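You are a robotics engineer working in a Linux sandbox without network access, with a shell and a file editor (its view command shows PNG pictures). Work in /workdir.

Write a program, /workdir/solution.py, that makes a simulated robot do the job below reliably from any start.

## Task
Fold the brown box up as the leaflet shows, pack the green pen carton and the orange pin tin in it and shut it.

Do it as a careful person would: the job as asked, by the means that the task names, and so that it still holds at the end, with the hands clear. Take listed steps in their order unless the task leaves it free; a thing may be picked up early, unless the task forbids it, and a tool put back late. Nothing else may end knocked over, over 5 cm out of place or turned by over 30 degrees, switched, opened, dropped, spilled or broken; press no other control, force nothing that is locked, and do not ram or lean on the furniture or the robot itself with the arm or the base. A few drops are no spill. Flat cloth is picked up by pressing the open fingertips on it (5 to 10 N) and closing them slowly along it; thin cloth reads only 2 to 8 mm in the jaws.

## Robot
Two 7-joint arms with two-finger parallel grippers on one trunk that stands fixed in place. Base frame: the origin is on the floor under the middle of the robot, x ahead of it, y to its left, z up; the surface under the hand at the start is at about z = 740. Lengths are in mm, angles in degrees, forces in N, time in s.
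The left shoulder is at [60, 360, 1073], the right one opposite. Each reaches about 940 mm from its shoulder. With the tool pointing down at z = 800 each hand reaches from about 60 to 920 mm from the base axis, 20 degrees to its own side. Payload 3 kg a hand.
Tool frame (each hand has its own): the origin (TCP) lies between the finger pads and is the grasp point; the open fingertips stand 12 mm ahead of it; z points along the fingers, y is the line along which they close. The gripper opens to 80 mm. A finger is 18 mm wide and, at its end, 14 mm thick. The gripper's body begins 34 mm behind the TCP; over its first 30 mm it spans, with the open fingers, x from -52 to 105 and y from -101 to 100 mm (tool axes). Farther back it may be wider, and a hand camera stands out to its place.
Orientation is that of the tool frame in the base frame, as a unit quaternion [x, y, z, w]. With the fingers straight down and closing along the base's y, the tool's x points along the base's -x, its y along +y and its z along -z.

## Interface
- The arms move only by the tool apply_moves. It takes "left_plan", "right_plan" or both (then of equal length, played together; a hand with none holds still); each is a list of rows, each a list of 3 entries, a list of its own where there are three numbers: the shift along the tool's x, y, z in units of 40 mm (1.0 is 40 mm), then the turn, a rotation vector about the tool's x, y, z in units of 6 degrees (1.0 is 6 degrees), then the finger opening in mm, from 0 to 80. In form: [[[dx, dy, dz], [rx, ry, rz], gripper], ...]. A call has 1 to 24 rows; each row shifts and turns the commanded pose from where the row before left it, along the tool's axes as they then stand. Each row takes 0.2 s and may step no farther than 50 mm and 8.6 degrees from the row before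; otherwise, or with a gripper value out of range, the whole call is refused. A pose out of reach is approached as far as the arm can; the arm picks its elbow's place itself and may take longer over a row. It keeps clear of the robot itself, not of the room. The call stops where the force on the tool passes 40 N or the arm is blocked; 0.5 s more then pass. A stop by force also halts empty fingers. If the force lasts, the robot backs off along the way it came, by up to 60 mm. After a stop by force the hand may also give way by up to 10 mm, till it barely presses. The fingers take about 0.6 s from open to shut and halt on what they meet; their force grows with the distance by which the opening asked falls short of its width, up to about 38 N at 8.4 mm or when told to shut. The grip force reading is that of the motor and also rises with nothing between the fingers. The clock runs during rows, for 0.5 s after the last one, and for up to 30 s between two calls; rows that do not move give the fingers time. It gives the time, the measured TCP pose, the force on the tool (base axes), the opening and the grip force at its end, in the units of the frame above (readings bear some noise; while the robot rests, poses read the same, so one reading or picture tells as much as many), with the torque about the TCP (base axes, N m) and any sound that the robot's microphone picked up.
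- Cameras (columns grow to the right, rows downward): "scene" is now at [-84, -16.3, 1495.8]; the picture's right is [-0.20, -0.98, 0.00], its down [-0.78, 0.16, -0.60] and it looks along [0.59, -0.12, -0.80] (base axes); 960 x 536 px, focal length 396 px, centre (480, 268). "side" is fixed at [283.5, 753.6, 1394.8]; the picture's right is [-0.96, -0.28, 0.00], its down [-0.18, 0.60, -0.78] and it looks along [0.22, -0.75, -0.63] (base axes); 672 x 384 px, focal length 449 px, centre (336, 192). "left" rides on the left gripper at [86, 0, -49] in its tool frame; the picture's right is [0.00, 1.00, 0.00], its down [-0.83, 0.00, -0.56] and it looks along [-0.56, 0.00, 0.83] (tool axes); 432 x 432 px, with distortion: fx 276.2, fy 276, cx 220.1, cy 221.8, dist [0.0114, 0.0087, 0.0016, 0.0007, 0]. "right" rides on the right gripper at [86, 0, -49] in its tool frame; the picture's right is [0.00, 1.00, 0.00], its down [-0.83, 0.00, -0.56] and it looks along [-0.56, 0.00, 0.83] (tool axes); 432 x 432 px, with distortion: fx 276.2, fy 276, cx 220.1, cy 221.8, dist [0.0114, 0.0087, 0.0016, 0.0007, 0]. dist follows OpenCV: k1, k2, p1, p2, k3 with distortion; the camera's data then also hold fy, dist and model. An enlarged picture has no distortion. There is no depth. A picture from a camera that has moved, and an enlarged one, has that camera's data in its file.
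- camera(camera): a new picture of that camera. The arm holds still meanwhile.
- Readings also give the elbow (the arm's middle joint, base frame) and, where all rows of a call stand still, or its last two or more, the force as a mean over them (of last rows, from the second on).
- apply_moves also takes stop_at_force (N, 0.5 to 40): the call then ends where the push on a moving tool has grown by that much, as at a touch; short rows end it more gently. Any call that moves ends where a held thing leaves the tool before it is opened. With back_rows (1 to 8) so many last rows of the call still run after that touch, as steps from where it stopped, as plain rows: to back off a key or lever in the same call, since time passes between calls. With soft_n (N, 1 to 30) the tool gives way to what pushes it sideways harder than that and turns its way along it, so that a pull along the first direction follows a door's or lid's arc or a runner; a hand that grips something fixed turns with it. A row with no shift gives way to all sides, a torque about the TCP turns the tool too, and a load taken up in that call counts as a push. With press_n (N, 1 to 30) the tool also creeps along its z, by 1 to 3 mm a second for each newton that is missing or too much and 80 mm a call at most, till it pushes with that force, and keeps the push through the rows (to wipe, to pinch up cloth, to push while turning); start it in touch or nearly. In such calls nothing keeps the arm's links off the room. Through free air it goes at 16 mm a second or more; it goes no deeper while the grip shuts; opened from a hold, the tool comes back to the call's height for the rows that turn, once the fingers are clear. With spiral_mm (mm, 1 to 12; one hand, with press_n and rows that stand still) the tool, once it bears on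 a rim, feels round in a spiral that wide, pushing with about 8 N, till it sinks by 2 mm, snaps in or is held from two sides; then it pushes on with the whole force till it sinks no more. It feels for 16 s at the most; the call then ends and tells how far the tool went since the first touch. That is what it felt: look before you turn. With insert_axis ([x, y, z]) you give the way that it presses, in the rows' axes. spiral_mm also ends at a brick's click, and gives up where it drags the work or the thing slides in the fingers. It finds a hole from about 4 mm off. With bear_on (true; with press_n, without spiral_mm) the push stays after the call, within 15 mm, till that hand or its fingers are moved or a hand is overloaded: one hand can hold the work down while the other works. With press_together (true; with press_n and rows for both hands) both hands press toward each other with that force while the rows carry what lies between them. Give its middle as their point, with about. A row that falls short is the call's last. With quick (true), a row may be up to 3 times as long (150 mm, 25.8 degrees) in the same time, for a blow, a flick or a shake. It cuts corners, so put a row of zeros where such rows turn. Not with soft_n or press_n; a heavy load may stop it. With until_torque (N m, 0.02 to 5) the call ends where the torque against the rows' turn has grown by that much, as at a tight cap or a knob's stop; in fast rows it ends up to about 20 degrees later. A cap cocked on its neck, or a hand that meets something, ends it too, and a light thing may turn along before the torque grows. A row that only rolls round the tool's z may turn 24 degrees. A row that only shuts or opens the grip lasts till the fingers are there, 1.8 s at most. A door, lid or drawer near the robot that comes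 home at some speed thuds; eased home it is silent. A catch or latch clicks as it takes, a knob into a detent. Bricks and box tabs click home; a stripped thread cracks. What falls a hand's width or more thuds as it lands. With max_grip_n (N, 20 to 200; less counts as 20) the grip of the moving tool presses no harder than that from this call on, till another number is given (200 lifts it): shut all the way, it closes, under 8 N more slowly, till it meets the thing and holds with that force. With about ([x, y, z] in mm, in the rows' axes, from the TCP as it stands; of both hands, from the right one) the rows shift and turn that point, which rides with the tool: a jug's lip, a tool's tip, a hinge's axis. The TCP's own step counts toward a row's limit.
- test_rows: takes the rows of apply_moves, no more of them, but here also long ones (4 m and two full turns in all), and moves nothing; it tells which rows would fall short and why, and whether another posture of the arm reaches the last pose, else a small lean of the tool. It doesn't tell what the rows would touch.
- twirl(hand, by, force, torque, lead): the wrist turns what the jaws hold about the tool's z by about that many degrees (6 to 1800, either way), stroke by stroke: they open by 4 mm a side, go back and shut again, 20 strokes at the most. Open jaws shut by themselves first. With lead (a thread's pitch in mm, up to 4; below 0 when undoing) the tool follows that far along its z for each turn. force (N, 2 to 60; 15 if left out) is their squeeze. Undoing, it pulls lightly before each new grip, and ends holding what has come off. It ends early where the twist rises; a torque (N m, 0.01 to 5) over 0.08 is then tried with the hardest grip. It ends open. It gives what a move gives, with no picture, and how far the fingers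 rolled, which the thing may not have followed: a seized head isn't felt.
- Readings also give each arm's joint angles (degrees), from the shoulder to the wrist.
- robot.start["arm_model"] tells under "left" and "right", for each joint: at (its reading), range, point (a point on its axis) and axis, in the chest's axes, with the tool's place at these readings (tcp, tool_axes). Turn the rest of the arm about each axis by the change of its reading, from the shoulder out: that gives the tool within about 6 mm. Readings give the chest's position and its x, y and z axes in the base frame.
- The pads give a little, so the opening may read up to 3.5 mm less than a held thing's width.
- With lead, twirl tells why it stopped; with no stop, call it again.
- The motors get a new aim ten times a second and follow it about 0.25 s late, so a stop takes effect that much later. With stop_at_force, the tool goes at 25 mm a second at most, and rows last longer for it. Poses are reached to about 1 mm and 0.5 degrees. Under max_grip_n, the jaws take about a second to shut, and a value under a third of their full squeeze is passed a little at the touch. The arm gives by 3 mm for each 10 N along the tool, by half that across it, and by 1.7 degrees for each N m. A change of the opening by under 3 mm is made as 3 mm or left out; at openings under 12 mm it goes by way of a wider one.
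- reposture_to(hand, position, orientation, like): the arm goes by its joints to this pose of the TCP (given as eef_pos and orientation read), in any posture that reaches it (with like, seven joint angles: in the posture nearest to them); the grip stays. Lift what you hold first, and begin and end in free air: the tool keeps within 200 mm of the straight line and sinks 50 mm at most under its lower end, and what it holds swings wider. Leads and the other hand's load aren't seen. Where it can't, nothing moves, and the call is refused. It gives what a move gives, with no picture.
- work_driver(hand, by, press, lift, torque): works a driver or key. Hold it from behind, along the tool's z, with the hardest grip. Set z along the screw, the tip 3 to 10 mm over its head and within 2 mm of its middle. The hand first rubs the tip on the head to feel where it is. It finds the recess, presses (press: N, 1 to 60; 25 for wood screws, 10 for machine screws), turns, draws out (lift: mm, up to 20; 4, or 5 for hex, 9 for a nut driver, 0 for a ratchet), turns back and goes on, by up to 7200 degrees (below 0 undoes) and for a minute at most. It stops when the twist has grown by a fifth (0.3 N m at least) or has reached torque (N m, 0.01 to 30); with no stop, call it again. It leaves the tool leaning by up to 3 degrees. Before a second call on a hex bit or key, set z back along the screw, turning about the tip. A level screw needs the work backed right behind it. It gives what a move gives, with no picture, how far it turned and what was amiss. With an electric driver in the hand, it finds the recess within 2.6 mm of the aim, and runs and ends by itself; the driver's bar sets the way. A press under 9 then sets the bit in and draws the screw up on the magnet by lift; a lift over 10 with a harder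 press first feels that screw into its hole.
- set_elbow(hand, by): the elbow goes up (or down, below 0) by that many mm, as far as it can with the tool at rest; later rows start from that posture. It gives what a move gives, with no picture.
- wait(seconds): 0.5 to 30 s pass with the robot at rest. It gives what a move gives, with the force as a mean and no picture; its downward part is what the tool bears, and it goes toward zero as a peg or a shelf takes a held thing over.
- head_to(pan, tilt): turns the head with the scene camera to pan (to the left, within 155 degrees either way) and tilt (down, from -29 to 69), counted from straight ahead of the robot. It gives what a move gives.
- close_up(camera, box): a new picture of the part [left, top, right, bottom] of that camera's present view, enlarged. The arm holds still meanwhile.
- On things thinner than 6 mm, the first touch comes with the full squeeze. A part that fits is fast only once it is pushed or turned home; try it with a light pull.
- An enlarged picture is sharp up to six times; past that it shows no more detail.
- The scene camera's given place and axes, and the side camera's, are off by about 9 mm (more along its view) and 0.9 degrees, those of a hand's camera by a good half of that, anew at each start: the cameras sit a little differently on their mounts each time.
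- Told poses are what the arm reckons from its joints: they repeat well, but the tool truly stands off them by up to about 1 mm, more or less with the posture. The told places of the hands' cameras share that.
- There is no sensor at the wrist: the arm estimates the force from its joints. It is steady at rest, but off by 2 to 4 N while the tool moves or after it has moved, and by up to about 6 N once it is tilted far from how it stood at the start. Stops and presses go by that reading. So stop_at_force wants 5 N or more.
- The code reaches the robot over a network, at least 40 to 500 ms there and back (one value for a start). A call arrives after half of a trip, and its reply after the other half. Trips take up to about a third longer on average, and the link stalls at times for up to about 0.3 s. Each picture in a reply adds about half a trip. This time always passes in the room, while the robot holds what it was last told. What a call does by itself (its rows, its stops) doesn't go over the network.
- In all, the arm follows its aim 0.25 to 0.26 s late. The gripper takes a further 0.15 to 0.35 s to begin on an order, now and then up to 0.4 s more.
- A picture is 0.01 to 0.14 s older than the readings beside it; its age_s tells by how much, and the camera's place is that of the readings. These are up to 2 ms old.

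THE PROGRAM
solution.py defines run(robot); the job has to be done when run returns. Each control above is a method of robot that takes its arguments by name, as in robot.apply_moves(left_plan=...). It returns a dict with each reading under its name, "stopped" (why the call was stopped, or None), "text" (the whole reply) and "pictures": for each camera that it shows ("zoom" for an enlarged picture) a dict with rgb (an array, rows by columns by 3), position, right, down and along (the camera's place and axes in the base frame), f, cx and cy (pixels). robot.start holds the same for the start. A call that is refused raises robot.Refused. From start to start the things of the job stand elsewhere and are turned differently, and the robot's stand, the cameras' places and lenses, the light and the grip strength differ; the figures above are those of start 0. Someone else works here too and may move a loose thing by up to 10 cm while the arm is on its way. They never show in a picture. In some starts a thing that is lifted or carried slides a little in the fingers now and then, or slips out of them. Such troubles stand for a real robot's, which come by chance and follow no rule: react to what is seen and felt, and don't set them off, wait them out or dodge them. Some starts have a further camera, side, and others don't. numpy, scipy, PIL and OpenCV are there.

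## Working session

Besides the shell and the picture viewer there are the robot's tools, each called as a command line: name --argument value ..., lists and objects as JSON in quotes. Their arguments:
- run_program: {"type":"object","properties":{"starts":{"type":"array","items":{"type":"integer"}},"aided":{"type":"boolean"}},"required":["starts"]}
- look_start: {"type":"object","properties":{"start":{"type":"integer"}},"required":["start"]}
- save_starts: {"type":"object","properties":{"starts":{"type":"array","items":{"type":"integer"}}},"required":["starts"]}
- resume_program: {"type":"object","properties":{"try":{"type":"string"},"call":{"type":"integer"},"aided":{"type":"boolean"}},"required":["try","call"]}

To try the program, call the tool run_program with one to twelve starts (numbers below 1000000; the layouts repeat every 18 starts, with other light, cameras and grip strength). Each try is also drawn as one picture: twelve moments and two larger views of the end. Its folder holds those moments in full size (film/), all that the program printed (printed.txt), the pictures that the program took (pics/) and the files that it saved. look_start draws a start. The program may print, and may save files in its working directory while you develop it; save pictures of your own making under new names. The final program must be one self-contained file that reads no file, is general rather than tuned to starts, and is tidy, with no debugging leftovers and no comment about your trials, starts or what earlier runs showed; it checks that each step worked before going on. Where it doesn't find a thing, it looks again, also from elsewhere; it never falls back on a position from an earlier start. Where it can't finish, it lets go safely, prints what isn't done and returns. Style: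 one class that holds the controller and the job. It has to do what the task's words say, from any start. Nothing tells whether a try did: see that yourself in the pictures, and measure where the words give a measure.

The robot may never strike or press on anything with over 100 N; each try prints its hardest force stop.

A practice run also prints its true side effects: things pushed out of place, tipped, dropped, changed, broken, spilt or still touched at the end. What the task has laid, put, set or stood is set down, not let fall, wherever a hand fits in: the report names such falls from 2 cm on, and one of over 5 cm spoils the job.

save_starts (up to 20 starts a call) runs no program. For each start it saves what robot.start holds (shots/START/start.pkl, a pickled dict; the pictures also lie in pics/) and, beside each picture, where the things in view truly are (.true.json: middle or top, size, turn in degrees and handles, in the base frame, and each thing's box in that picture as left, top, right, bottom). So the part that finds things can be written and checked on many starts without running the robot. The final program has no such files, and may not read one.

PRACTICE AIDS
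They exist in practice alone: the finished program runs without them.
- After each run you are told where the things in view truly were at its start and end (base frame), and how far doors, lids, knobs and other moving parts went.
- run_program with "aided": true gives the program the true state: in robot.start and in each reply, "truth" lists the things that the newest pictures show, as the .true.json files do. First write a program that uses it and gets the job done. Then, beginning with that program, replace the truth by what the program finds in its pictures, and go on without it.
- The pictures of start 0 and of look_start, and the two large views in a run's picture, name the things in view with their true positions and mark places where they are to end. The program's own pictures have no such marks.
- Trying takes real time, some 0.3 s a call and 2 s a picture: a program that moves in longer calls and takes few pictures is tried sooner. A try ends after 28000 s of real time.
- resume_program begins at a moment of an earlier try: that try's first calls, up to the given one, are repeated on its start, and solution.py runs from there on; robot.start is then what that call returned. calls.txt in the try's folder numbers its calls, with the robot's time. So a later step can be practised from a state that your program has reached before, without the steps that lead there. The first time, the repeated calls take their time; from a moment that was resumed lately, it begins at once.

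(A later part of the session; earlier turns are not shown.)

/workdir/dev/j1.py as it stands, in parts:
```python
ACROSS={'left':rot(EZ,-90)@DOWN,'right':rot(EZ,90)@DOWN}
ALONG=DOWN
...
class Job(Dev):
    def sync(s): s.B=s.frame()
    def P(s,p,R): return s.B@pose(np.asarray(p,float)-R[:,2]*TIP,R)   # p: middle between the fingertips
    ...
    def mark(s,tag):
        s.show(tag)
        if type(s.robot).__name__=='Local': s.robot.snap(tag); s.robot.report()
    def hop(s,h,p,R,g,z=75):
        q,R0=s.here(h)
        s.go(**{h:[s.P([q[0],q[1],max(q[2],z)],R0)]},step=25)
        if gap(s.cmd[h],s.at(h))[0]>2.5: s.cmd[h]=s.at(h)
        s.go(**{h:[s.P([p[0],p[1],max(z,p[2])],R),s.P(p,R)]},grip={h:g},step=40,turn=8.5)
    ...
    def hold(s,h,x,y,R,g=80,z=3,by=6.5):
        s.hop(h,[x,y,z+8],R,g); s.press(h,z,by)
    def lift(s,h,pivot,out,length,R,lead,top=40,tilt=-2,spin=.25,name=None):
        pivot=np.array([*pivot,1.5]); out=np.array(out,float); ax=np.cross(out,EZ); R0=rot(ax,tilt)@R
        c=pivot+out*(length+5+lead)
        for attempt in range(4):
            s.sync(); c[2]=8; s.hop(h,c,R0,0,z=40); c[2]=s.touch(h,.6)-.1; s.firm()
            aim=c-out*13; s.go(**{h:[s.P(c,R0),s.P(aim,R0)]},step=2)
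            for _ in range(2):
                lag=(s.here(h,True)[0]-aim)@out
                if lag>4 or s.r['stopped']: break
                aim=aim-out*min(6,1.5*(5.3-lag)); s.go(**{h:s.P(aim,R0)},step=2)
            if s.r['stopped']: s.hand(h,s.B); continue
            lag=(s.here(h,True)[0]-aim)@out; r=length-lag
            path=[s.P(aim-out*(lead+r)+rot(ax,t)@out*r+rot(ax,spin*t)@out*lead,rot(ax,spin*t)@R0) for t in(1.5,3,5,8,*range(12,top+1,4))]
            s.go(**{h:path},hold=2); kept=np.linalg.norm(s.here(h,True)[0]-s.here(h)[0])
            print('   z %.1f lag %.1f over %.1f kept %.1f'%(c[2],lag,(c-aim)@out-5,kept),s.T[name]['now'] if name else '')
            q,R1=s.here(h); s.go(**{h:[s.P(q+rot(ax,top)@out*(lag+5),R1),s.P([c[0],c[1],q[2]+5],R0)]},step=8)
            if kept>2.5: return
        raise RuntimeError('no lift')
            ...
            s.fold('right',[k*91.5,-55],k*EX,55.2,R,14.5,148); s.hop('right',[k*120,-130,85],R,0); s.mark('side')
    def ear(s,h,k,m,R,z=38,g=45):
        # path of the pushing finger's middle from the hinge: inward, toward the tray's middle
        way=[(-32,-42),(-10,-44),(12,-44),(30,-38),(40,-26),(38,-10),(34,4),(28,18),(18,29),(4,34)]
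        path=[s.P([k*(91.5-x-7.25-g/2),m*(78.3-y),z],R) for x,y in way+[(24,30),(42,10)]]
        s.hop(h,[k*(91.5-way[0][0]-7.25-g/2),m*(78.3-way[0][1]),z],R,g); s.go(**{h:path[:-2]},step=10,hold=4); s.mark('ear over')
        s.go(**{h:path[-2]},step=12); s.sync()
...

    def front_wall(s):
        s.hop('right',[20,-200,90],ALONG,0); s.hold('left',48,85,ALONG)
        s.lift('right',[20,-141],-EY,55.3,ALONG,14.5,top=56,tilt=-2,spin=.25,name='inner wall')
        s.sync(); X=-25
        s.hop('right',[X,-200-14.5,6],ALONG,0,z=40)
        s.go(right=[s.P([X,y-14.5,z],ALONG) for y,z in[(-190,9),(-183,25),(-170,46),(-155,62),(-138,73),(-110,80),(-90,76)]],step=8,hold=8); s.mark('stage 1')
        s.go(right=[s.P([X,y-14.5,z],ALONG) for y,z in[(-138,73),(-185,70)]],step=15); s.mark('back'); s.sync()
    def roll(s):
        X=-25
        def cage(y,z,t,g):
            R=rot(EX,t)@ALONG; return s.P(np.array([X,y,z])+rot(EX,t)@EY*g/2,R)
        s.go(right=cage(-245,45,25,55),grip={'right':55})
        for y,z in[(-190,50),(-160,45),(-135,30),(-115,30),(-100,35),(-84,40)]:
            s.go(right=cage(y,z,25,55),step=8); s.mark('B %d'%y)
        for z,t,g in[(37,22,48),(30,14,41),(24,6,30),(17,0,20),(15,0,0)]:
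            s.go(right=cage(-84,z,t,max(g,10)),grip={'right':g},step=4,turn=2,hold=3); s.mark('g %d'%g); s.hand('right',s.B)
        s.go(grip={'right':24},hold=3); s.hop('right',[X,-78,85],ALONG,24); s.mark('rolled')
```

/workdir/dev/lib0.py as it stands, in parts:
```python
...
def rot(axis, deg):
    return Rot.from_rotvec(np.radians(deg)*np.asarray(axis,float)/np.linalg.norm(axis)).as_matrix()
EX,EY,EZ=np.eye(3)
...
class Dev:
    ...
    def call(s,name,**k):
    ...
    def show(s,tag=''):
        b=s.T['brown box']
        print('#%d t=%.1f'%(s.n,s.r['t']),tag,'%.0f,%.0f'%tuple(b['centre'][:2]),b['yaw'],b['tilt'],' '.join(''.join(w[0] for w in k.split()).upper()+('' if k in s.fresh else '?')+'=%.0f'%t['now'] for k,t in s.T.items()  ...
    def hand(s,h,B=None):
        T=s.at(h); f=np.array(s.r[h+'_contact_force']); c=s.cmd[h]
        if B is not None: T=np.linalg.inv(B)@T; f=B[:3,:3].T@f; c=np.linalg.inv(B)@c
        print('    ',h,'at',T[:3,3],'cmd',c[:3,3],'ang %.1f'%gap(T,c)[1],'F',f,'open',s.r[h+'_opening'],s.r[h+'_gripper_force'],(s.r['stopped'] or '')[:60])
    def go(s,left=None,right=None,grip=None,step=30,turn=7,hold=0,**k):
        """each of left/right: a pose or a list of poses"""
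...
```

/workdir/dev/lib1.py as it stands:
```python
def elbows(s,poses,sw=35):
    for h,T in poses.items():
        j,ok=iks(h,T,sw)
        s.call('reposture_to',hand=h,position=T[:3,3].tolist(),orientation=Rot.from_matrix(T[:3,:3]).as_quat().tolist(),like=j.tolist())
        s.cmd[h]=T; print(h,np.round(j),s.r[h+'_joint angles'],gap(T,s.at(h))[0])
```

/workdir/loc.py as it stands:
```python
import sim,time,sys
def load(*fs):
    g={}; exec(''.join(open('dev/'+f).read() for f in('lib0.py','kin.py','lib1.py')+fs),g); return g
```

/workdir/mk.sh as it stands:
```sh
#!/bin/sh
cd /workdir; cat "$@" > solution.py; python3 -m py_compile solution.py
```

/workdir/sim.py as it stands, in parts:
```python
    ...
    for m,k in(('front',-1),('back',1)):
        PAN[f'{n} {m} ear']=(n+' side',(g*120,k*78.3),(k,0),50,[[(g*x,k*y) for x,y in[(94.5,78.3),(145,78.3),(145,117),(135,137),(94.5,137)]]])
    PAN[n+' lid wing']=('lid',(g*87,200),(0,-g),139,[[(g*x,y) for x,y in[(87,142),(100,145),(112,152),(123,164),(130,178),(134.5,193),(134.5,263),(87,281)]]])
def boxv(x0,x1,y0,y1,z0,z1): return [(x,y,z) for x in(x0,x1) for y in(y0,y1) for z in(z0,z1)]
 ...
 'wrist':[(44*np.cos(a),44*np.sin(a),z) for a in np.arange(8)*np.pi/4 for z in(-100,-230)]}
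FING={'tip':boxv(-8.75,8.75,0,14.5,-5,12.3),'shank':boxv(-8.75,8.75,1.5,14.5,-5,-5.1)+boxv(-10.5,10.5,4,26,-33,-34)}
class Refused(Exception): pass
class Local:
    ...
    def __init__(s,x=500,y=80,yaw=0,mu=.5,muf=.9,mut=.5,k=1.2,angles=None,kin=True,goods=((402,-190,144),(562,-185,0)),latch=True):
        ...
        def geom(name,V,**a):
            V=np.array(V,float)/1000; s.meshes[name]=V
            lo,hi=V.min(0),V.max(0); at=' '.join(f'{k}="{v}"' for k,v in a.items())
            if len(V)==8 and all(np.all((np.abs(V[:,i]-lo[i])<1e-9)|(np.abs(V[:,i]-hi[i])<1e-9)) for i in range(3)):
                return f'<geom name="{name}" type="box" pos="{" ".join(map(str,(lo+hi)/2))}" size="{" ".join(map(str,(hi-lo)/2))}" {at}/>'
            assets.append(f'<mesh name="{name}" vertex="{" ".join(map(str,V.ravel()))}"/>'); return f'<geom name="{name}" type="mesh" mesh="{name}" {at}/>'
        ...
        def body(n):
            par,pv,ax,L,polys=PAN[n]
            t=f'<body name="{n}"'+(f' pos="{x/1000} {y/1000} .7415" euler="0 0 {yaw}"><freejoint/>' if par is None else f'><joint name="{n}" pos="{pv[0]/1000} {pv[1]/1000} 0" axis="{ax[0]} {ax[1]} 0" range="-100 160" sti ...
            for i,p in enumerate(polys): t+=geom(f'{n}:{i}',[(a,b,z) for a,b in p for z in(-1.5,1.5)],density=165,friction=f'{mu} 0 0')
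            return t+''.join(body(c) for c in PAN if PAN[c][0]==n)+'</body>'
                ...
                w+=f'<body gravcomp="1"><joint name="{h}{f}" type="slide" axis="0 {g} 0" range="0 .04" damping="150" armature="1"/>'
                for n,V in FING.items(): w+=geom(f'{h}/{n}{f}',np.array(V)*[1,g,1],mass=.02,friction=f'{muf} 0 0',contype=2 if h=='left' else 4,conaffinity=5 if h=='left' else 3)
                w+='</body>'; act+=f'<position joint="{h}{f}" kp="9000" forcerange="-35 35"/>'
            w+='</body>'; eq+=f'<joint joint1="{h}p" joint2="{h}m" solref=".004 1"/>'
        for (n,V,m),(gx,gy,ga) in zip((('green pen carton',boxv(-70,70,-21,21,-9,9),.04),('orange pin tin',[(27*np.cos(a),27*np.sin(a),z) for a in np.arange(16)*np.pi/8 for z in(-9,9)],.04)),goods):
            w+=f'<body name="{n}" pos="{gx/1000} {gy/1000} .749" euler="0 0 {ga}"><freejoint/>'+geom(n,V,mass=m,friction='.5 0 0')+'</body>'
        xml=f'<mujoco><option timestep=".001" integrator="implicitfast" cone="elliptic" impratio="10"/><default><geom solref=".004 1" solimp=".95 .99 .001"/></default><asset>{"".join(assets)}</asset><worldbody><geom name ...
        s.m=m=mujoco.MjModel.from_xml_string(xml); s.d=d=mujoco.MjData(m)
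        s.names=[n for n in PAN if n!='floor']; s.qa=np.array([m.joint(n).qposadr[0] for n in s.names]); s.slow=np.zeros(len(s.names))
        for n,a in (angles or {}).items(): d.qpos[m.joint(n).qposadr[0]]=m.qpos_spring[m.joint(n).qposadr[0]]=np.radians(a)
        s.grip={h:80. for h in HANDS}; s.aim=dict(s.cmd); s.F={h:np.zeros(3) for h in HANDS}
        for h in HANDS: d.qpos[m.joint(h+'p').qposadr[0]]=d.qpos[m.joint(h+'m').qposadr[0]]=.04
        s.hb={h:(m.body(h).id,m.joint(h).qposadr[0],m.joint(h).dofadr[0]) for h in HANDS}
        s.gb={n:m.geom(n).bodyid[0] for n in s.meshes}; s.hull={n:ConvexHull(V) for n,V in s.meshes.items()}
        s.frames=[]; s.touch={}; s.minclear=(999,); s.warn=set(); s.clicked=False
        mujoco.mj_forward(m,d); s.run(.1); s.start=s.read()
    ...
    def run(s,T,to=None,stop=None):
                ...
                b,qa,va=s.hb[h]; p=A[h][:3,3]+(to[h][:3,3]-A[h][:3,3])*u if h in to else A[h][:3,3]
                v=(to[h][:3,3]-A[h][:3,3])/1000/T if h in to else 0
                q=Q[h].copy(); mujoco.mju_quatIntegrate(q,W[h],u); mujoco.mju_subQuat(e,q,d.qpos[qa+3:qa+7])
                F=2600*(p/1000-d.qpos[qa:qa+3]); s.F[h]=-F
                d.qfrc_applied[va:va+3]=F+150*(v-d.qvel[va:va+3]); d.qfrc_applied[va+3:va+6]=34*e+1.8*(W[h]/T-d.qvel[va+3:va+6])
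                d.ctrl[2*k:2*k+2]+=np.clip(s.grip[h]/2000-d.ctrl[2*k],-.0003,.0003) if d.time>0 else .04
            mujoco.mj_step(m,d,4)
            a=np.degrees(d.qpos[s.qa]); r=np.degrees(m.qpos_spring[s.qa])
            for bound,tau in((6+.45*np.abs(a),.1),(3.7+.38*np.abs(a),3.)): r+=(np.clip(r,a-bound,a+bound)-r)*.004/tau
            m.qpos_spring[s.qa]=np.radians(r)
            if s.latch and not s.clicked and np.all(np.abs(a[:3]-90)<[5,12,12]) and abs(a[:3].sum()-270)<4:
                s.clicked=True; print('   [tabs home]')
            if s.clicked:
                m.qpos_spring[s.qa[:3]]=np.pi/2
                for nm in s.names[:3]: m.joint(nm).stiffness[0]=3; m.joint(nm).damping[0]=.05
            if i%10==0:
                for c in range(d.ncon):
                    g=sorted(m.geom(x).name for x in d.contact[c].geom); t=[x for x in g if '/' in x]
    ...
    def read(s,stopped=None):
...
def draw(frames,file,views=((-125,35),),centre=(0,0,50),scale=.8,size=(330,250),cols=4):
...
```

```bash
cd /workdir && cat > dev/r5.py <<'E'
def run(robot):
    s=Job(robot); s.sync(); s.hop('left',[20,125,75],ALONG,80); s.hold('left',20,125,ALONG)
    h='right'; R=ACROSS[h]; A=lambda n:s.T[n]['now']
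    g=45; z=17; m=-1; k=-1; Rt=rot(EY,3*k)@R
    way=[(-32,-42),(-10,-44),(0,-44),(12,-44),(21,-41),(30,-38),(40,-26),(40,-10),(40,4),(36,14)]
    s.hop(h,[k*(91.5-way[0][0]-7.25-g/2),m*(78.3-way[0][1]),z],Rt,g); res=[]
    for x,y in way:
        s.go(right=s.P([k*(91.5-x-7.25-g/2),m*(78.3-y),z],Rt),step=10); res.append('%d,%d: %.0f/%.0f t%d'%(x,y,A('left side'),A('left front ear'),s.T['brown box']['tilt']))
    print(' | '.join(res)); s.hop(h,[60,-50,80],R,0); s.show('ear')
    for z,xs in[(45,(84,90,96,102)),(20,(80,))]:
        s.hop(h,[60,-50,z],R,0); res=[]
        for x in xs:
            s.go(right=s.P([x,-50,z],R),step=8); a=A('right side'); f=s.r['right_contact_force'][0]
            s.go(right=s.P([60,-50,z],R),step=8); res.append('%d: %.1f -> %.1f'%(x,a,A('right side')))
        print(z,' | '.join(res))
    s.hop(h,[60,-50,80],R,0); s.call('wait',seconds=10); s.show()
E
./mk.sh dev/lib0.py dev/kin.py dev/lib1.py dev/j1.py dev/r5.py
```

```text
(no output)
```

resume_program --try "030_start9" --call 46 --aided true

```text
start 9: the program ran to its end; ended at 162 s after 37 calls; force stops 0; side effects: sbox is still touched; sbox back is still touched; sbox lid is still touched; picture: runs/032_start9/film.png
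truly, at the start (base frame, mm): brown box middle [372.0, 118.0, 741.0], turned 0.0 degrees; green pen carton middle [333.0, -199.0, 749.0], turned -70.0 degrees; brown box inside top [372.0, 120.0, 743.0], turned 0.0 degrees; orange pin tin middle [494.0, -201.0, 749.0], turned 127.0 degrees; brown box right back ear middle [491.0, 226.0, 741.0], turned to 0.0 degrees (shut 90.0, open 0.0); brown box right lid wing middle [480.0, 335.0, 741.0], turned to 0.0 degrees (shut 90.0, open 0.0); brown box right side middle [491.0, 119.0, 741.0], turned to 0.0 degrees (shut 90.0, open 0.0); brown box back wall middle [372.0, 228.0, 741.0], turned to -0.0 degrees (shut 90.0, open 0.0); brown box lid middle [371.0, 332.0, 741.0], turned to 0.0 degrees (shut 90.0, open 0.0); brown box inner wall middle [372.0, -52.0, 741.0], turned to -0.0 degrees (shut 90.0, open 0.0); brown box right front ear middle [491.0, 11.0, 741.0], turned to -0.0 degrees (shut 90.0, open 0.0); brown box wall top middle [372.0, -22.0, 741.0], turned to -0.0 degrees (shut 90.0, open 0.0); brown box front wall middle [372.0, 9.0, 741.0], turned to -0.0 degrees (shut 90.0, open 0.0); brown box lid flap middle [371.0, 431.0, 741.0], turned to 0.0 degrees (shut 90.0, open 0.0); box leaflet middle [820.0, 38.0, 873.0], turned -81.0 degrees; brown box left back ear middle [253.0, 226.0, 741.0], turned to 0.0 degrees (shut 90.0, open 0.0)
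truly, at the end (base frame, mm): brown box middle [373.0, 116.0, 741.0], turned 0.0 degrees; green pen carton middle [333.0, -199.0, 749.0], turned -70.0 degrees; brown box inside top [373.0, 118.0, 743.0], turned 0.0 degrees; orange pin tin middle [494.0, -201.0, 749.0], turned 127.0 degrees; brown box back wall middle [374.0, 225.0, 741.0], turned to 0.0 degrees (shut 90.0, open 0.0); brown box right back ear middle [477.0, 223.0, 766.0], turned to -0.6 degrees (shut 90.0, open 0.0); brown box lid middle [374.0, 329.0, 741.0], turned to -0.0 degrees (shut 90.0, open 0.0); brown box right side middle [476.0, 116.0, 767.0], turned to 65.3 degrees (shut 90.0, open 0.0); brown box right front ear middle [477.0, 8.0, 766.0], turned to -0.7 degrees (shut 90.0, open 0.0); brown box front wall middle [373.0, 7.0, 742.0], turned to -0.0 degrees (shut 90.0, open 0.0); brown box left back ear middle [269.0, 223.0, 766.0], turned to -7.6 degrees (shut 90.0, open 0.0); brown box right lid wing middle [482.0, 333.0, 742.0], turned to 0.1 degrees (shut 90.0, open 0.0); brown box wall top middle [373.0, -24.0, 742.0], turned to -0.0 degrees (shut 90.0, open 0.0); brown box left front ear middle [299.0, 27.0, 776.0], turned to 68.5 degrees (shut 90.0, open 0.0); brown box left lid wing middle [265.0, 333.0, 742.0], turned to 0.2 degrees (shut 90.0, open 0.0); brown box inner wall middle [373.0, -55.0, 742.0], turned to -0.0 degrees (shut 90.0, open 0.0)
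truly, parts that move: brown box right back ear turns from 90 (shut) to 0 (open) degrees: 0 at the start, -0.7 to 0 on the way, -0.6 at the end; brown box right lid wing turns from 90 (shut) to 0 (open) degrees: 0 at the start, 0 to 0.1 on the way, 0.1 at the end; brown box right side turns from 90 (shut) to 0 (open) degrees: 0 at the start, 0 to 81.8 on the way, 65.3 at the end; brown box back wall turns from 90 (shut) to 0 (open) degrees: -0 at the start, -0 to 0.1 on the way, 0 at the end; brown box lid turns from 90 (shut) to 0 (open) degrees: 0 at the start, 0 to 0 on the way, -0 at the end; brown box inner wall turns from 90 (shut) to 0 (open) degrees: -0 at the start, -0 to -0 on the way, -0 at the end; brown box right front ear turns from 90 (shut) to 0 (open) degrees: -0 at the start, -0.7 to -0 on the way, -0.7 at the end; brown box wall top turns from 90 (shut) to 0 (open) degrees: -0 at the start, -0 to -0 on the way, -0 at the end
-32,-42: 84/-8 t0 | -10,-44: 84/3 t0 | 0,-44: 87/15 t0 | 12,-44: 87/31 t0 | 21,-41: 88/43 t0 | 30,-38: 88/52 t0 | 40,-26: 88/71 t0 | 40,-10: 86/91 t0 | 40,4: 85/121 t0 | 36,14: 80/135 t0
#20 t=128.2 ear 373,116 0.0 0 LBE=-8 LS?=71 RS=82 LFE=69
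45 84: 80.6 -> 80.6 | 90: 72.2 -> 72.2 | 96: 65.7 -> 65.7 | 102: 59.3 -> 65.3
20 80: 65.3 -> 65.3
#37 t=161.9  373,116 0.0 0 LBE=-8 LS?=71 RS=65 LFE=68
```

```bash
cd /workdir && python3 - <<'E'
t=open('sim.py').read()
t=t.replace("(k,0),50,","(k,0),70,")
t=t.replace("""            for bound,tau in((6+.45*np.abs(a),.1),(3.7+.38*np.abs(a),3.)): r+=(np.clip(r,a-bound,a+bound)-r)*.004/tau
            m.qpos_spring[s.qa]=np.radians(r)""","""            for bound,tau in((8+.5*np.abs(a),.1),(5.3+.44*np.abs(a),3.)): r+=(np.clip(r,a-bound,a+bound)-r)*.004/tau
            m.qpos_spring[s.qa]=np.radians(r); m.dof_frictionloss[s.da]=s.k0*np.radians(np.abs(r))*.113+1e-5""")
t=t.replace("s.slow=np.zeros(len(s.names))","s.da=np.array([m.joint(n).dofadr[0] for n in s.names]); s.k0=np.array([m.joint(n).stiffness[0] for n in s.names])")
t=t.replace("d.qpos[m.joint(n).qposadr[0]]=m.qpos_spring[m.joint(n).qposadr[0]]=np.radians(a)","d.qpos[m.joint(n).qposadr[0]]=np.radians(a); m.qpos_spring[m.joint(n).qposadr[0]]=np.radians(a)/1.113")
t=t.replace('armature="2e-5"/>','armature="2e-5" frictionloss="1e-5" solreffriction=".002 1" solimpfriction=".9999 .9999 .001"/>').replace('range="-100 160"','range="-100 172"')
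t=t.replace("FING={'tip':boxv(-8.75,8.75,0,14.5,-5,12.3),'shank':boxv(-8.75,8.75,1.5,14.5,-5,-5.1)","FING={'tip':boxv(-8.75,8.75,0,14.5,12.2,12.3)+boxv(-9.3,9.3,0,18,-5,-4.9),'shank':boxv(-9.3,9.3,1.5,18,-5,-5.1)")
t=t.replace("V=np.array(V,float)/1000; s.meshes","V=np.array(V,float)/1000; V=V[ConvexHull(V).vertices]; s.meshes")
open('sim.py','w').write(t)
t=open('dev/j1.py').read()
a=t.index('    def ear('); b=t.index('    def front_wall(')
t=t[:a]+'''    def ear(s,h,k,m,R,z=17):
        # x inward from the ear's hinge, y toward the tray's middle; pad: place of the outer finger's pad
        at=lambda pad,y,g,R=R:s.P([k*(91.5-pad-g/2),m*(78.3-y),z],R)
        Rt=rot(EY,3*k)@R
        s.hop(h,[k*(91.5+26-35),m*(78.3+42),z],Rt,70)
        s.go(**{h:[at(x,y,70,Rt) for x,y in[(0,-42),(18,-42),(34,-34),(42,-20),(42,-10)]]},step=10); s.mark('ear half')
        s.go(**{h:[at(x,y,70) for x,y in[(20,-40),(0,-74),(-42,-74),(-42,-30),(-38,0),(-36,12)]]},step=14); s.mark('ear round')
        s.go(**{h:at(-12,20,36)},grip={h:36},step=4); s.go(**{h:at(-2,24,14)},grip={h:14},step=4); s.call('wait',seconds=4); s.mark('ear over')
        s.go(**{h:at(-20,24,70)},grip={h:70},step=8); s.hop(h,[k*76,m*54,80],R,70); s.sync()
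    def front_ears(s):
        s.hold('left',0,135,ALONG)
        for k in(-1,1): s.ear('right',k,-1,ACROSS['right']); s.mark('ear')

'''+t[b:]
open('dev/j1.py','w').write(t)
E
cat > t1.py <<'E'
from loc import *
g=load('j1.py'); A={'left side':83,'right side':82,'left front ear':-8}
r=sim.Local(400,100,0,mut=.3,mu=.5,angles=A); s=g['Job'](r); s.sync(); g['elbows'](s,dict(left=s.P([45,150,150],g['ALONG']),right=s.P([-110,-150,150],g['ACROSS']['right'])))
s.front_ears(); s.front_wall(); s.roll()
sim.draw(r.frames[8:],'m0.png',views=((-170,12),),cols=4,centre=(0,-90,60),scale=1.1)
E
python3 t1.py | cut -c1-200 | grep -v "right at"
```

```text
left [-87.  35.  97. 152. -52.  46.  53.] [-87.3, 35.1, 97.0, 152.0, -52.0, 46.4, 52.6] 0.0
right [-54.  35. 100. 155. -52.  46.   0.] [-53.8, 35.4, 100.0, 154.6, -52.2, 46.1, 0.3] 0.0
#9 t=17.6 ear half 400,100 0 0 LS=85 LFE=90 RS=81
      touches {'left front ear x right/shankp': 4.7}  clear 65 h2 blk
#10 t=21.7 ear round 400,100 0 0 LS=75 LFE=120 RS=81
      touches {'left front ear x right/shankp': 1.6, 'left front ear x right/shankm': 4.6, 'left front ear x right/body': 2.6}  clear 69 h2 h2
#13 t=28.1 ear over 400,100 0 0 LS=89 LFE=160 RS=81
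      touches {'left side x right/shankp': 1.8}  clear 56 h2 h2
#16 t=31.6 ear 400,100 0 0 LS=75 LFE=90 RS=81
#19 t=37.3 ear half 400,100 0 0 LS=75 LFE=90 RS=84 RFE=90
      touches {'right front ear x right/shankm': 4.7}  clear 65 h2 blk
#20 t=41.4 ear round 400,100 0 0 LS=75 LFE=90 RS=74 RFE=120
      touches {'right front ear x right/shankm': 1.6, 'right front ear x right/shankp': 4.6, 'right front ear x right/body': 3.3}  clear 69 h2 h2
#23 t=47.8 ear over 400,101 0 0 LS=75 LFE=90 RS=89 RFE=160
      touches {'right side x right/shankm': 3.2}  clear 56 h2 h2
#26 t=51.3 ear 400,101 0 0 LS=75 LFE=90 RS=74 RFE=90
   z 0.4 lag 5.4 over 8.0 kept 0.0 12.3
   z 0.4 lag 5.9 over 8.0 kept 1.1 35.4
   z 0.4 lag 5.7 over 8.0 kept 0.9 34.4
   z 0.4 lag 5.1 over 8.0 kept 0.7 33.4Traceback (most recent call last):
  File "/workdir/t1.py", line 4, in <module>
    s.front_ears(); s.front_wall(); s.roll()
                    ~~~~~~~~~~~~^^
  File "<string>", line 245, in front_wall
  File "<string>", line 209, in lift
RuntimeError: no lift
```

```bash
cd /workdir && python3 - <<'E'
t=open('sim.py').read()
t=t.replace("FING={'tip':boxv(-8.75,8.75,0,14.5,12.2,12.3)+boxv(-9.3,9.3,0,18,-5,-4.9),'shank':boxv(-9.3,9.3,1.5,18,-5,-5.1)","FING={'tip':boxv(-8.75,8.75,0,14.5,-5,12.3),'shank':boxv(-8.75,8.75,1.5,14.5,-5,-5.1)")
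open('sim.py','w').write(t)
t=open('dev/j1.py').read()
t=t.replace("at=lambda pad,y,g,R=R:s.P([k*(91.5-pad-g/2),m*(78.3-y),z],R)","at=lambda pad,y,g,R=R,z=27:s.P([k*(91.5-pad-g/2),m*(78.3-y),z],R)")
t=t.replace("at(x,y,70,Rt) for","at(x,y,70,Rt,z) for")
t=t.replace("s.go(**{h:at(-20,24,70)},grip={h:70},step=8); s.hop(h,[k*76,m*54,80],R,70); s.sync()","s.go(**{h:at(-3,24,40)},grip={h:40},step=7); s.go(**{h:at(-4,24,70)},grip={h:70},step=8); s.go(**{h:[at(-12,24,70),at(-12,24,70,z=80)]},step=25); s.sync()")
open('dev/j1.py','w').write(t)
E
python3 t1.py | cut -c1-200 | grep -v "right at"
```

```text
left [-87.  35.  97. 152. -52.  46.  53.] [-87.3, 35.1, 97.0, 152.0, -52.0, 46.4, 52.6] 0.0
right [-54.  35. 100. 155. -52.  46.   0.] [-53.8, 35.4, 100.0, 154.6, -52.2, 46.1, 0.3] 0.0
#9 t=17.6 ear half 400,100 0 0 LS=85 LFE=90 RS=81
      touches {'left front ear x right/shankp': 4.6}  clear 65 h2 blk
#10 t=21.7 ear round 400,100 0 1 FW=-2 BW=1 LS=77 LFE=118 RS=81
      touches {'left front ear x right/shankp': 1.6, 'left front ear x right/shankm': 5.8}  clear 70 h2 h2
#13 t=28.1 ear over 400,101 0 0 LS=90 LFE=159 RS=81
      touches {'left side x right/shankp': 2.1}  clear 58 h2 h2
#16 t=31.8 ear 400,100 0 0 LS=83 LFE=90 RS=81
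#19 t=37.5 ear half 400,100 0 0 LS=83 LFE=90 RS=85 RFE=90
      touches {'right front ear x right/shankm': 4.7}  clear 63 h2 blk
#20 t=41.6 ear round 400,100 0 1 FW=-2 BW=1 LS=83 LFE=90 RS=77 RFE=118
      touches {'right front ear x right/shankm': 1.6, 'right front ear x right/shankp': 5.2}  clear 70 h2 h2
#23 t=48.0 ear over 400,101 0 0 LS=83 LFE=90 RS=89 RFE=159
      touches {'right side x right/shankm': 3.9}  clear 58 h2 h2
#26 t=51.7 ear 400,101 0 0 LS=83 LFE=90 RS=82 RFE=90
   z 0.4 lag 5.4 over 8.0 kept 5.7 39.9
#42 t=85.1 stage 1 400,103 0 0 FW=43 WT=49 IW=45 LS=82 LFE=90 RS=82 RFE=90
#43 t=87.4 back 400,103 0 0 FW=17 WT=22 IW=20 LS=82 LFE=90 RS=82 RFE=90
#45 t=91.0 B -190 400,103 0 0 FW=17 WT=22 IW=20 LS=82 LFE=90 RS=82 RFE=90
#46 t=92.5 B -160 400,103 0 0 FW=17 WT=22 IW=20 LS=82 LFE=90 RS=82 RFE=90
#47 t=94.0 B -135 400,104 -1 0 FW=18 WT=33 IW=21 LS=82 LFE=90 RS=82 RFE=90
      touches {'inner wall x right/body': 8.1}  clear 59 h2 h1
#48 t=95.3 B -115 400,114 -2 0 FW=20 WT=47 IW=11 LS=82 LFE=90 RS=81 RFE=90
      touches {'inner wall x right/body': 13.5}  clear 47 h2 h1
#49 t=96.4 B -100 401,122 -2 0 FW=28 WT=56 IW=-2 LS=82 LFE=90 RS=81 RFE=90
      touches {'inner wall x right/body': 15.8}  clear 41 h2 h1
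  !#50 stopped: force
  STOP#50 stopped: force [[0.0, 1.0, 1.0], [-0.0, -1.0, -0.0]]
#50 t=97.2 B -84 402,129 -3 0 FW=35 WT=36 IW=7 LS=82 LFE=90 RS=81 RFE=90
      touches {'inner wall x right/body': 18.0}  clear 39 h2 h1
#51 t=99.7 g 48 407,161 -4 0 FW=25 WT=32 IW=4 LS=82 LFE=90 RS=81 RFE=90
      touches {'inner wall x right/body': 1.8}  clear 33 h2 h1
#52 t=101.8 g 41 408,170 -4 0 FW=21 WT=31 IW=7 LS=82 LFE=90 RS=81 RFE=90
      touches {'inner wall x right/shankm': 0.5, 'inner wall x right/body': 1.1}  clear 23 h2 h1
#53 t=103.9 g 30 407,177 -4 0 FW=16 WT=33 IW=11 LS=82 LFE=90 RS=81 RFE=82
      touches {'inner wall x right/body': 6.6, 'inner wall x right/shankm': 7.8, 'left/body x right front ear': 0.5}  clear 19 h2 h1
#54 t=105.8 g 20 407,179 -4 0 FW=7 WT=38 IW=20 LS=82 LFE=90 RS=81 RFE=77
      touches {'inner wall x right/body': 7.3, 'inner wall x right/shankm': 9.5, 'left/body x right front ear': 0.7}  clear 13 h2 h2
#55 t=107.5 g 0 397,167 0 0 WT=47 IW=42 LS=82 LFE=90 RS=81 RFE=77
      touches {'inner wall x right/body': 6.9, 'inner wall x right/shankm': 11.4, 'left/body x right front ear': 0.6}  clear 14 h2 h2
#58 t=111.4 rolled 397,169 0 0 FW=6 WT=27 IW=17 LS=82 LFE=90 RS=81 RFE=77
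      touches {'inner wall x right/body': 1.3, 'inner wall x right/shankm': 0.6}  clear 14 h2 h2
```

```bash
cd /workdir && python3 - <<'E'
t=open('dev/j1.py').read()
a=t.index('    def front_wall(')
t=t[:a]+'''    def front_wall(s):
        s.hop('right',[0,-200,90],ALONG,0); s.hold('left',20,135,ALONG)
        s.lift('right',[0,-141],-EY,55.3,ALONG,14.5,top=52,name='inner wall'); s.sync()
    def roll(s,X=0):
        def lead(y,z,t,g):
            R=rot(EX,t); return s.P(np.array([X,y,z])-R@EY*(g/2+14.5),R@ALONG)
        def cage(y,z,t,g):
            R=rot(EX,t); return s.P(np.array([X,y,z])+R@EY*g/2,R@ALONG)
        s.hop('right',[X,-201-14.5,3],ALONG,0,z=30)
        for w in[[(-193,3,0),(-190,9,0),(-183,22,6),(-170,36,14)],[(-152,46,20),(-135,54,20)],[(-112,67,20),(-82,73,20)]]:
            s.go(right=[lead(*p,0) for p in w],step=8); s.mark('up')
        s.call('wait',seconds=4)
        s.go(right=lead(-76,82,20,42),grip={'right':42},step=3); s.mark('open')
        for p in[(-58,84,20),(-42,78,20)]: s.go(right=lead(*p,42),step=8); s.mark('over')
        for y,z,t,g in[(-84,46,20,42),(-84,36,18,42),(-84,28,13,38),(-84,23,6,29),(-84,20,0,20),(-84,20,0,0)]:
            s.go(right=cage(y,z,t,max(g,10)),grip={'right':g},step=4,turn=2,hold=2); s.mark('g %d'%g); s.hand('right',s.B)
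        s.go(grip={'right':24},hold=3); s.hop('right',[X,-78,85],ALONG,24); s.mark('rolled')
'''
open('dev/j1.py','w').write(t)
E
cat > t1.py <<'E'
from loc import *
g=load('j1.py'); A={'left side':83,'right side':78,'left front ear':90,'right front ear':88}
r=sim.Local(400,100,0,mut=.3,mu=.5,angles=A); s=g['Job'](r); s.sync(); g['elbows'](s,dict(left=s.P([45,150,150],g['ALONG']),right=s.P([-110,-150,150],g['ACROSS']['right'])))
s.front_wall(); s.roll()
sim.draw(r.frames[:12],'m0.png',views=((-179,3),),cols=4,centre=(0,-100,70),scale=1.4)
E
python3 t1.py | cut -c1-200 | grep -v "right at"
```

```text
left [-87.  35.  97. 152. -52.  46.  53.] [-87.3, 35.1, 97.0, 152.0, -52.0, 46.4, 52.6] 0.0
right [-54.  35. 100. 155. -52.  46.   0.] [-53.8, 35.4, 100.0, 154.6, -52.2, 46.1, 0.3] 0.0
   z 0.4 lag 5.2 over 8.0 kept 5.5 36.1
#17 t=33.2 up 400,103 0 0 WT=23 IW=32 LS=82 LFE=89 RS=77 RFE=87
#18 t=35.1 up 400,102 0 0 FW=14 WT=42 IW=40 LS=82 LFE=89 RS=77 RFE=87
      touches {'inner wall x right/shankp': 1.4}  clear 109 h2 h1
#19 t=37.4 up 400,102 0 0 FW=57 WT=48 IW=42 LS=82 LFE=89 RS=77 RFE=87
#21 t=43.1 open 400,102 0 0 FW=65 WT=40 IW=35 LS=82 LFE=89 RS=77 RFE=87
#22 t=44.4 over 400,102 0 1 FW=74 WT=41 IW=35 BW=1 LS=82 LFE=89 RS=77 RFE=87
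#23 t=45.7 over 400,102 0 0 FW=78 WT=45 IW=39 LS=82 LFE=89 RS=77 RFE=89
#24 t=47.8 g 42 400,102 0 0 FW=87 WT=42 IW=40 LS=82 LFE=89 RS=78 RFE=100
  !#25 stopped: force
  STOP#25 stopped: force [[0.0, 0.0, 0.0], [-0.0, -2.0, 2.0]]
#25 t=48.6 g 42 400,104 0 0 FW=85 WT=43 IW=42 LS=82 LFE=89 RS=78 RFE=97
  !#26 stopped: force
  STOP#26 stopped: force [[-0.0, 0.0, 0.0], [-0.0, -1.0, 3.0]]
#26 t=50.0 g 38 400,105 0 0 FW=84 WT=44 IW=46 LS=82 LFE=89 RS=80 RFE=96
  !#27 stopped: force
  STOP#27 stopped: force [[-0.0, 0.0, 0.0], [-0.0, -1.0, 3.0]]
#27 t=51.4 g 29 400,107 0 0 FW=84 WT=47 IW=50 LS=82 LFE=89 RS=82 RFE=96
      touches {}  clear 13 h2 h1
  !#28 stopped: force
  STOP#28 stopped: force [[-0.0, 0.0, 0.0], [-0.0, -1.0, 3.0]]
#28 t=52.8 g 20 400,108 0 0 FW=85 WT=50 IW=57 LS=83 LFE=89 RS=85 RFE=92
      touches {}  clear 7 h2 h1
  !#29 stopped: force
  STOP#29 stopped: force [[-0.0, 0.0, 0.0], [0.0, -1.0, 3.0]]
#29 t=54.1 g 0 400,108 0 0 FW=88 WT=55 IW=80 LS=86 LFE=90 RS=86 RFE=90
      touches {}  clear 7 h2 h1
#32 t=57.6 rolled 400,154 0 0 FW=50 WT=28 IW=40 LS=83 LFE=90 RS=78 RFE=88
      touches {}  clear 13 h2 h1
```

View /workdir/m0.png

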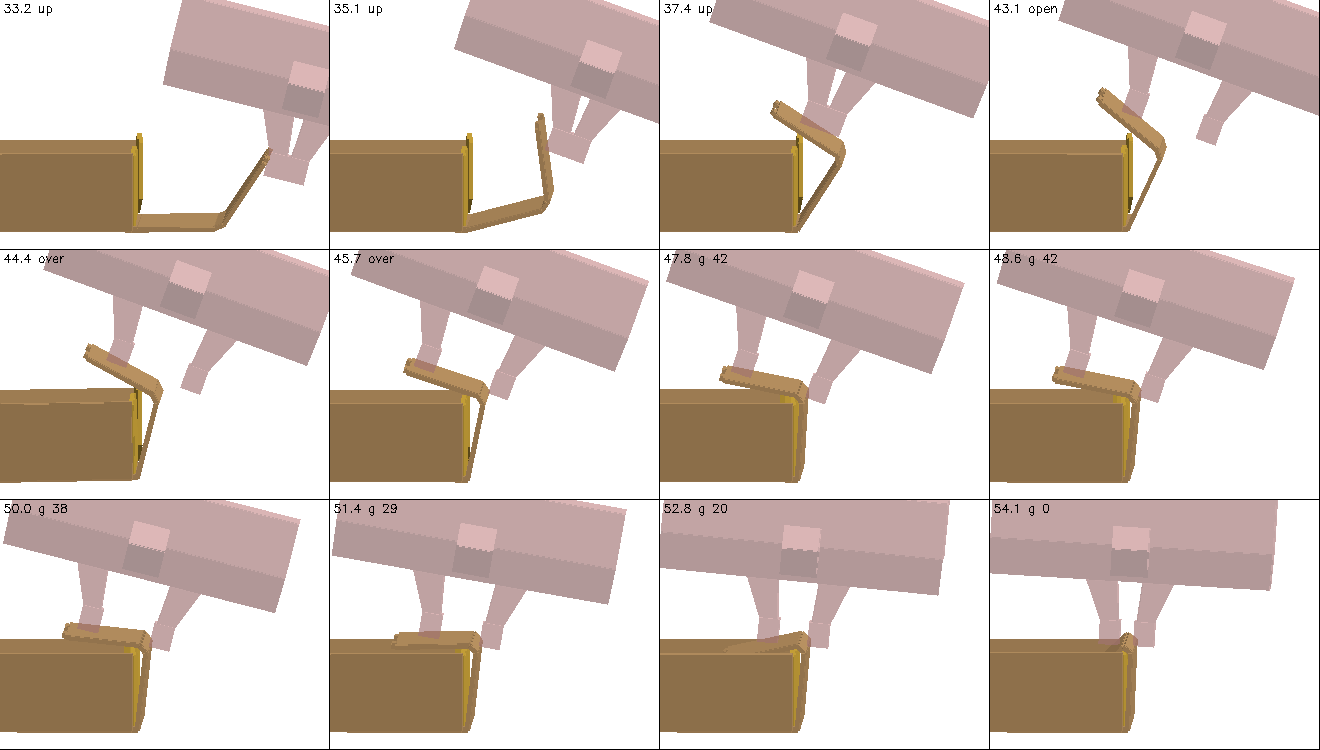

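```bash
cd /workdir && python3 - <<'E'
t=open('dev/j1.py').read()
a=t.index("        for w in[[(-193"); b=t.index("        s.go(grip={'right':24},hold=3)")
t=t[:a]+'''        s.go(right=[lead(*p,0) for p in[(-193,3,0),(-190,9,0),(-183,22,6),(-170,38,14),(-152,52,22),(-135,62,24)]],step=8); s.mark('curl')
        s.go(right=[cage(-165,44,24,42),cage(-120,42,24,42)],grip={'right':42},step=6); s.mark('caged')
        s.go(right=[cage(-100,42,24,42),cage(-85,44,24,42)],step=5); s.mark('wall up')
        for y,z,t,g in[(-84,36,20,42),(-84,28,13,38),(-84,23,6,29),(-84,20,0,20),(-84,20,0,0)]:
            s.go(right=cage(y,z,t,max(g,10)),grip={'right':g},step=3,turn=2,hold=2); s.mark('g %d'%g); s.hand('right',s.B)
'''+t[b:]
t=t.replace("s.go(grip={'right':24},hold=3); s.hop('right',[X,-78,85],ALONG,24)","s.go(grip={'right':24},hold=3); s.hop('right',[X,-79,85],ALONG,24)")
t=t.replace("            if kept>2.5: return","            if kept>2.5: s.sync(); return")
open('dev/j1.py','w').write(t)
E
cat > t1.py <<'E'
from loc import *
import sys,io,contextlib,numpy as np
from multiprocessing import Pool
g=load('j1.py')
def one(v):
    ls,rs,le,re,mu,dy,dz=v
    A={'left side':ls,'right side':rs,'left front ear':le,'right front ear':re,'inner wall':12,'wall top':5}
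    o=io.StringIO()
    with contextlib.redirect_stdout(o):
        r=sim.Local(400,100,0,mut=.3,mu=mu,angles=A); s=g['Job'](r); s.sync(); g['elbows'](s,dict(left=s.P([45,150,150],g['ALONG']),right=s.P([0,-200,150],g['ALONG'])))
        s.hold('left',20,135,g['ALONG']); s.B[:3,3]+=[0,dy,dz]; s.roll()
    L=o.getvalue().split('\n')
    return v,[l for l in L if 'STOP' in l or 'wall up' in l or 'rolled' in l or 'body' in l],L
if __name__=='__main__':
    V=[(83,78,90,88,.5,0,0),(70,66,90,88,.5,0,0),(83,83,96,96,.3,3,0),(80,80,75,80,.5,-3,0),(83,78,90,88,.9,0,2),(83,78,90,88,.5,0,-2)]
    for i,(v,x,L) in enumerate(Pool(2).map(one,V)):
        if i==0: print('\n'.join(l for l in L[2:] if 'right at' not in l))
        else: print(v,*x,sep='\n   ')
E
python3 t1.py | cut -c1-200
```

```text
#9 t=18.2 curl 400,100 0 0 FW=22 WT=36 IW=35 LS=82 LFE=89 RS=77 RFE=87
      touches {'inner wall x right/shankp': 2.7}  clear 121 h2 h1
#10 t=20.7 caged 400,100 0 0 FW=63 WT=57 IW=47 LS=82 LFE=89 RS=78 RFE=100
#11 t=23.0 wall up 400,100 0 0 FW=87 WT=50 IW=42 LS=83 LFE=92 RS=82 RFE=110
#12 t=24.9 g 42 400,100 0 0 FW=90 WT=52 IW=54 LS=84 LFE=94 RS=88 RFE=112
#13 t=26.8 g 38 400,100 0 0 FW=87 WT=61 IW=69 LS=86 LFE=90 RS=86 RFE=90
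#14 t=28.7 g 29 400,100 0 0 FW=88 WT=69 IW=79 LS=88 LFE=90 RS=88 RFE=90
      touches {}  clear 8 h2 h1
#15 t=30.4 g 20 400,100 0 0 FW=88 WT=75 IW=89 LS=88 LFE=90 RS=88 RFE=90
      touches {}  clear 5 h2 h1
#16 t=31.9 g 0 400,100 0 0 FW=89 WT=74 IW=107 LS=89 LFE=90 RS=89 RFE=90
      touches {}  clear 7 h2 h1
#19 t=35.8 rolled 400,100 0 0 FW=89 WT=75 IW=104 LS=89 LFE=90 RS=89 RFE=90
      touches {}  clear 9 h2 h1

(70, 66, 90, 88, 0.5, 0, 0)
   #11 t=23.0 wall up 400,100 0 0 FW=93 WT=46 IW=36 LS=74 LFE=129 RS=70 RFE=134
     STOP#13 stopped: force [[0.0, 0.0, 0.0], [-0.0, -3.0, 8.0]]
     STOP#14 stopped: force [[0.0, 0.0, 0.0], [-0.0, -3.0, 6.0]]
     STOP#15 stopped: force [[-0.0, 0.0, 0.0], [-0.0, -3.0, 8.0]]
     STOP#16 stopped: force [[-0.0, 0.0, 0.0], [-0.0, -2.0, 5.0]]
   #19 t=33.5 rolled 400,166 0 0 FW=50 WT=26 IW=22 LS=70 LFE=90 RS=66 RFE=88
(83, 83, 96, 96, 0.3, 3, 0)
   #11 t=23.0 wall up 400,101 0 0 FW=90 WT=51 IW=40 LS=83 LFE=96 RS=83 RFE=96
   #19 t=35.8 rolled 400,102 0 0 FW=89 WT=76 IW=104 LS=89 LFE=90 RS=89 RFE=90
(80, 80, 75, 80, 0.5, -3, 0)
   #11 t=23.0 wall up 400,100 0 0 FW=87 WT=50 IW=43 LS=82 LFE=102 RS=82 RFE=102
   #19 t=35.8 rolled 400,100 0 0 FW=89 WT=76 IW=104 LS=89 LFE=90 RS=89 RFE=90
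(83, 78, 90, 88, 0.9, 0, 2)
   #11 t=22.8 wall up 400,100 0 0 FW=85 WT=49 IW=42 LS=82 LFE=91 RS=79 RFE=112
     STOP#14 stopped: force [[-0.0, -0.0, 0.0], [-0.0, -1.0, 6.0]]
     STOP#15 stopped: force [[-0.0, 0.0, 0.0], [0.0, -2.0, 2.0]]
   #19 t=35.9 rolled 400,93 0 8 FW=80 WT=41 IW=72 BW=2 L=6 LS=86 LFE=89 RS=86 RFE=89
(83, 78, 90, 88, 0.5, 0, -2)
   #11 t=23.0 wall up 400,100 0 0 FW=87 WT=53 IW=44 LS=83 LFE=91 RS=84 RFE=105
   #19 t=35.8 rolled 400,100 0 0 FW=89 WT=76 IW=104 LS=89 LFE=90 RS=89 RFE=90
```

```bash
cd /workdir && sed -i "s/s.hold('left',20,135,ALONG)/s.hold('left',0,148,ALONG)/; s/s.hold('left',0,135,ALONG)/s.hold('left',0,148,ALONG)/" dev/j1.py && python3 - <<'E'
t=open('dev/j1.py').read()
t=t.replace("s.hop('right',[0,-200,90],ALONG,0); s.hold('left',0,148,ALONG)\n","s.hop('right',[0,-200,90],ALONG,0)\n")
t=t.replace("s.go(**{h:at(-2,24,14)},grip={h:14},step=4)","s.go(**{h:at(-2,24,19)},grip={h:19},step=4)")
open('dev/j1.py','w').write(t)
E
cat > dev/r5.py <<'E'
def run(robot):
    s=Job(robot); s.sync(); s.front_ears(); s.front_wall(); s.roll()
    s.hop('left',[0,250,150],ALONG,80); s.hop('right',[-30,-70,130],ALONG,80); s.call('camera',camera='right'); s.show()
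E
./mk.sh dev/lib0.py dev/kin.py dev/lib1.py dev/j1.py dev/r5.py
```

```text
(no output)
```

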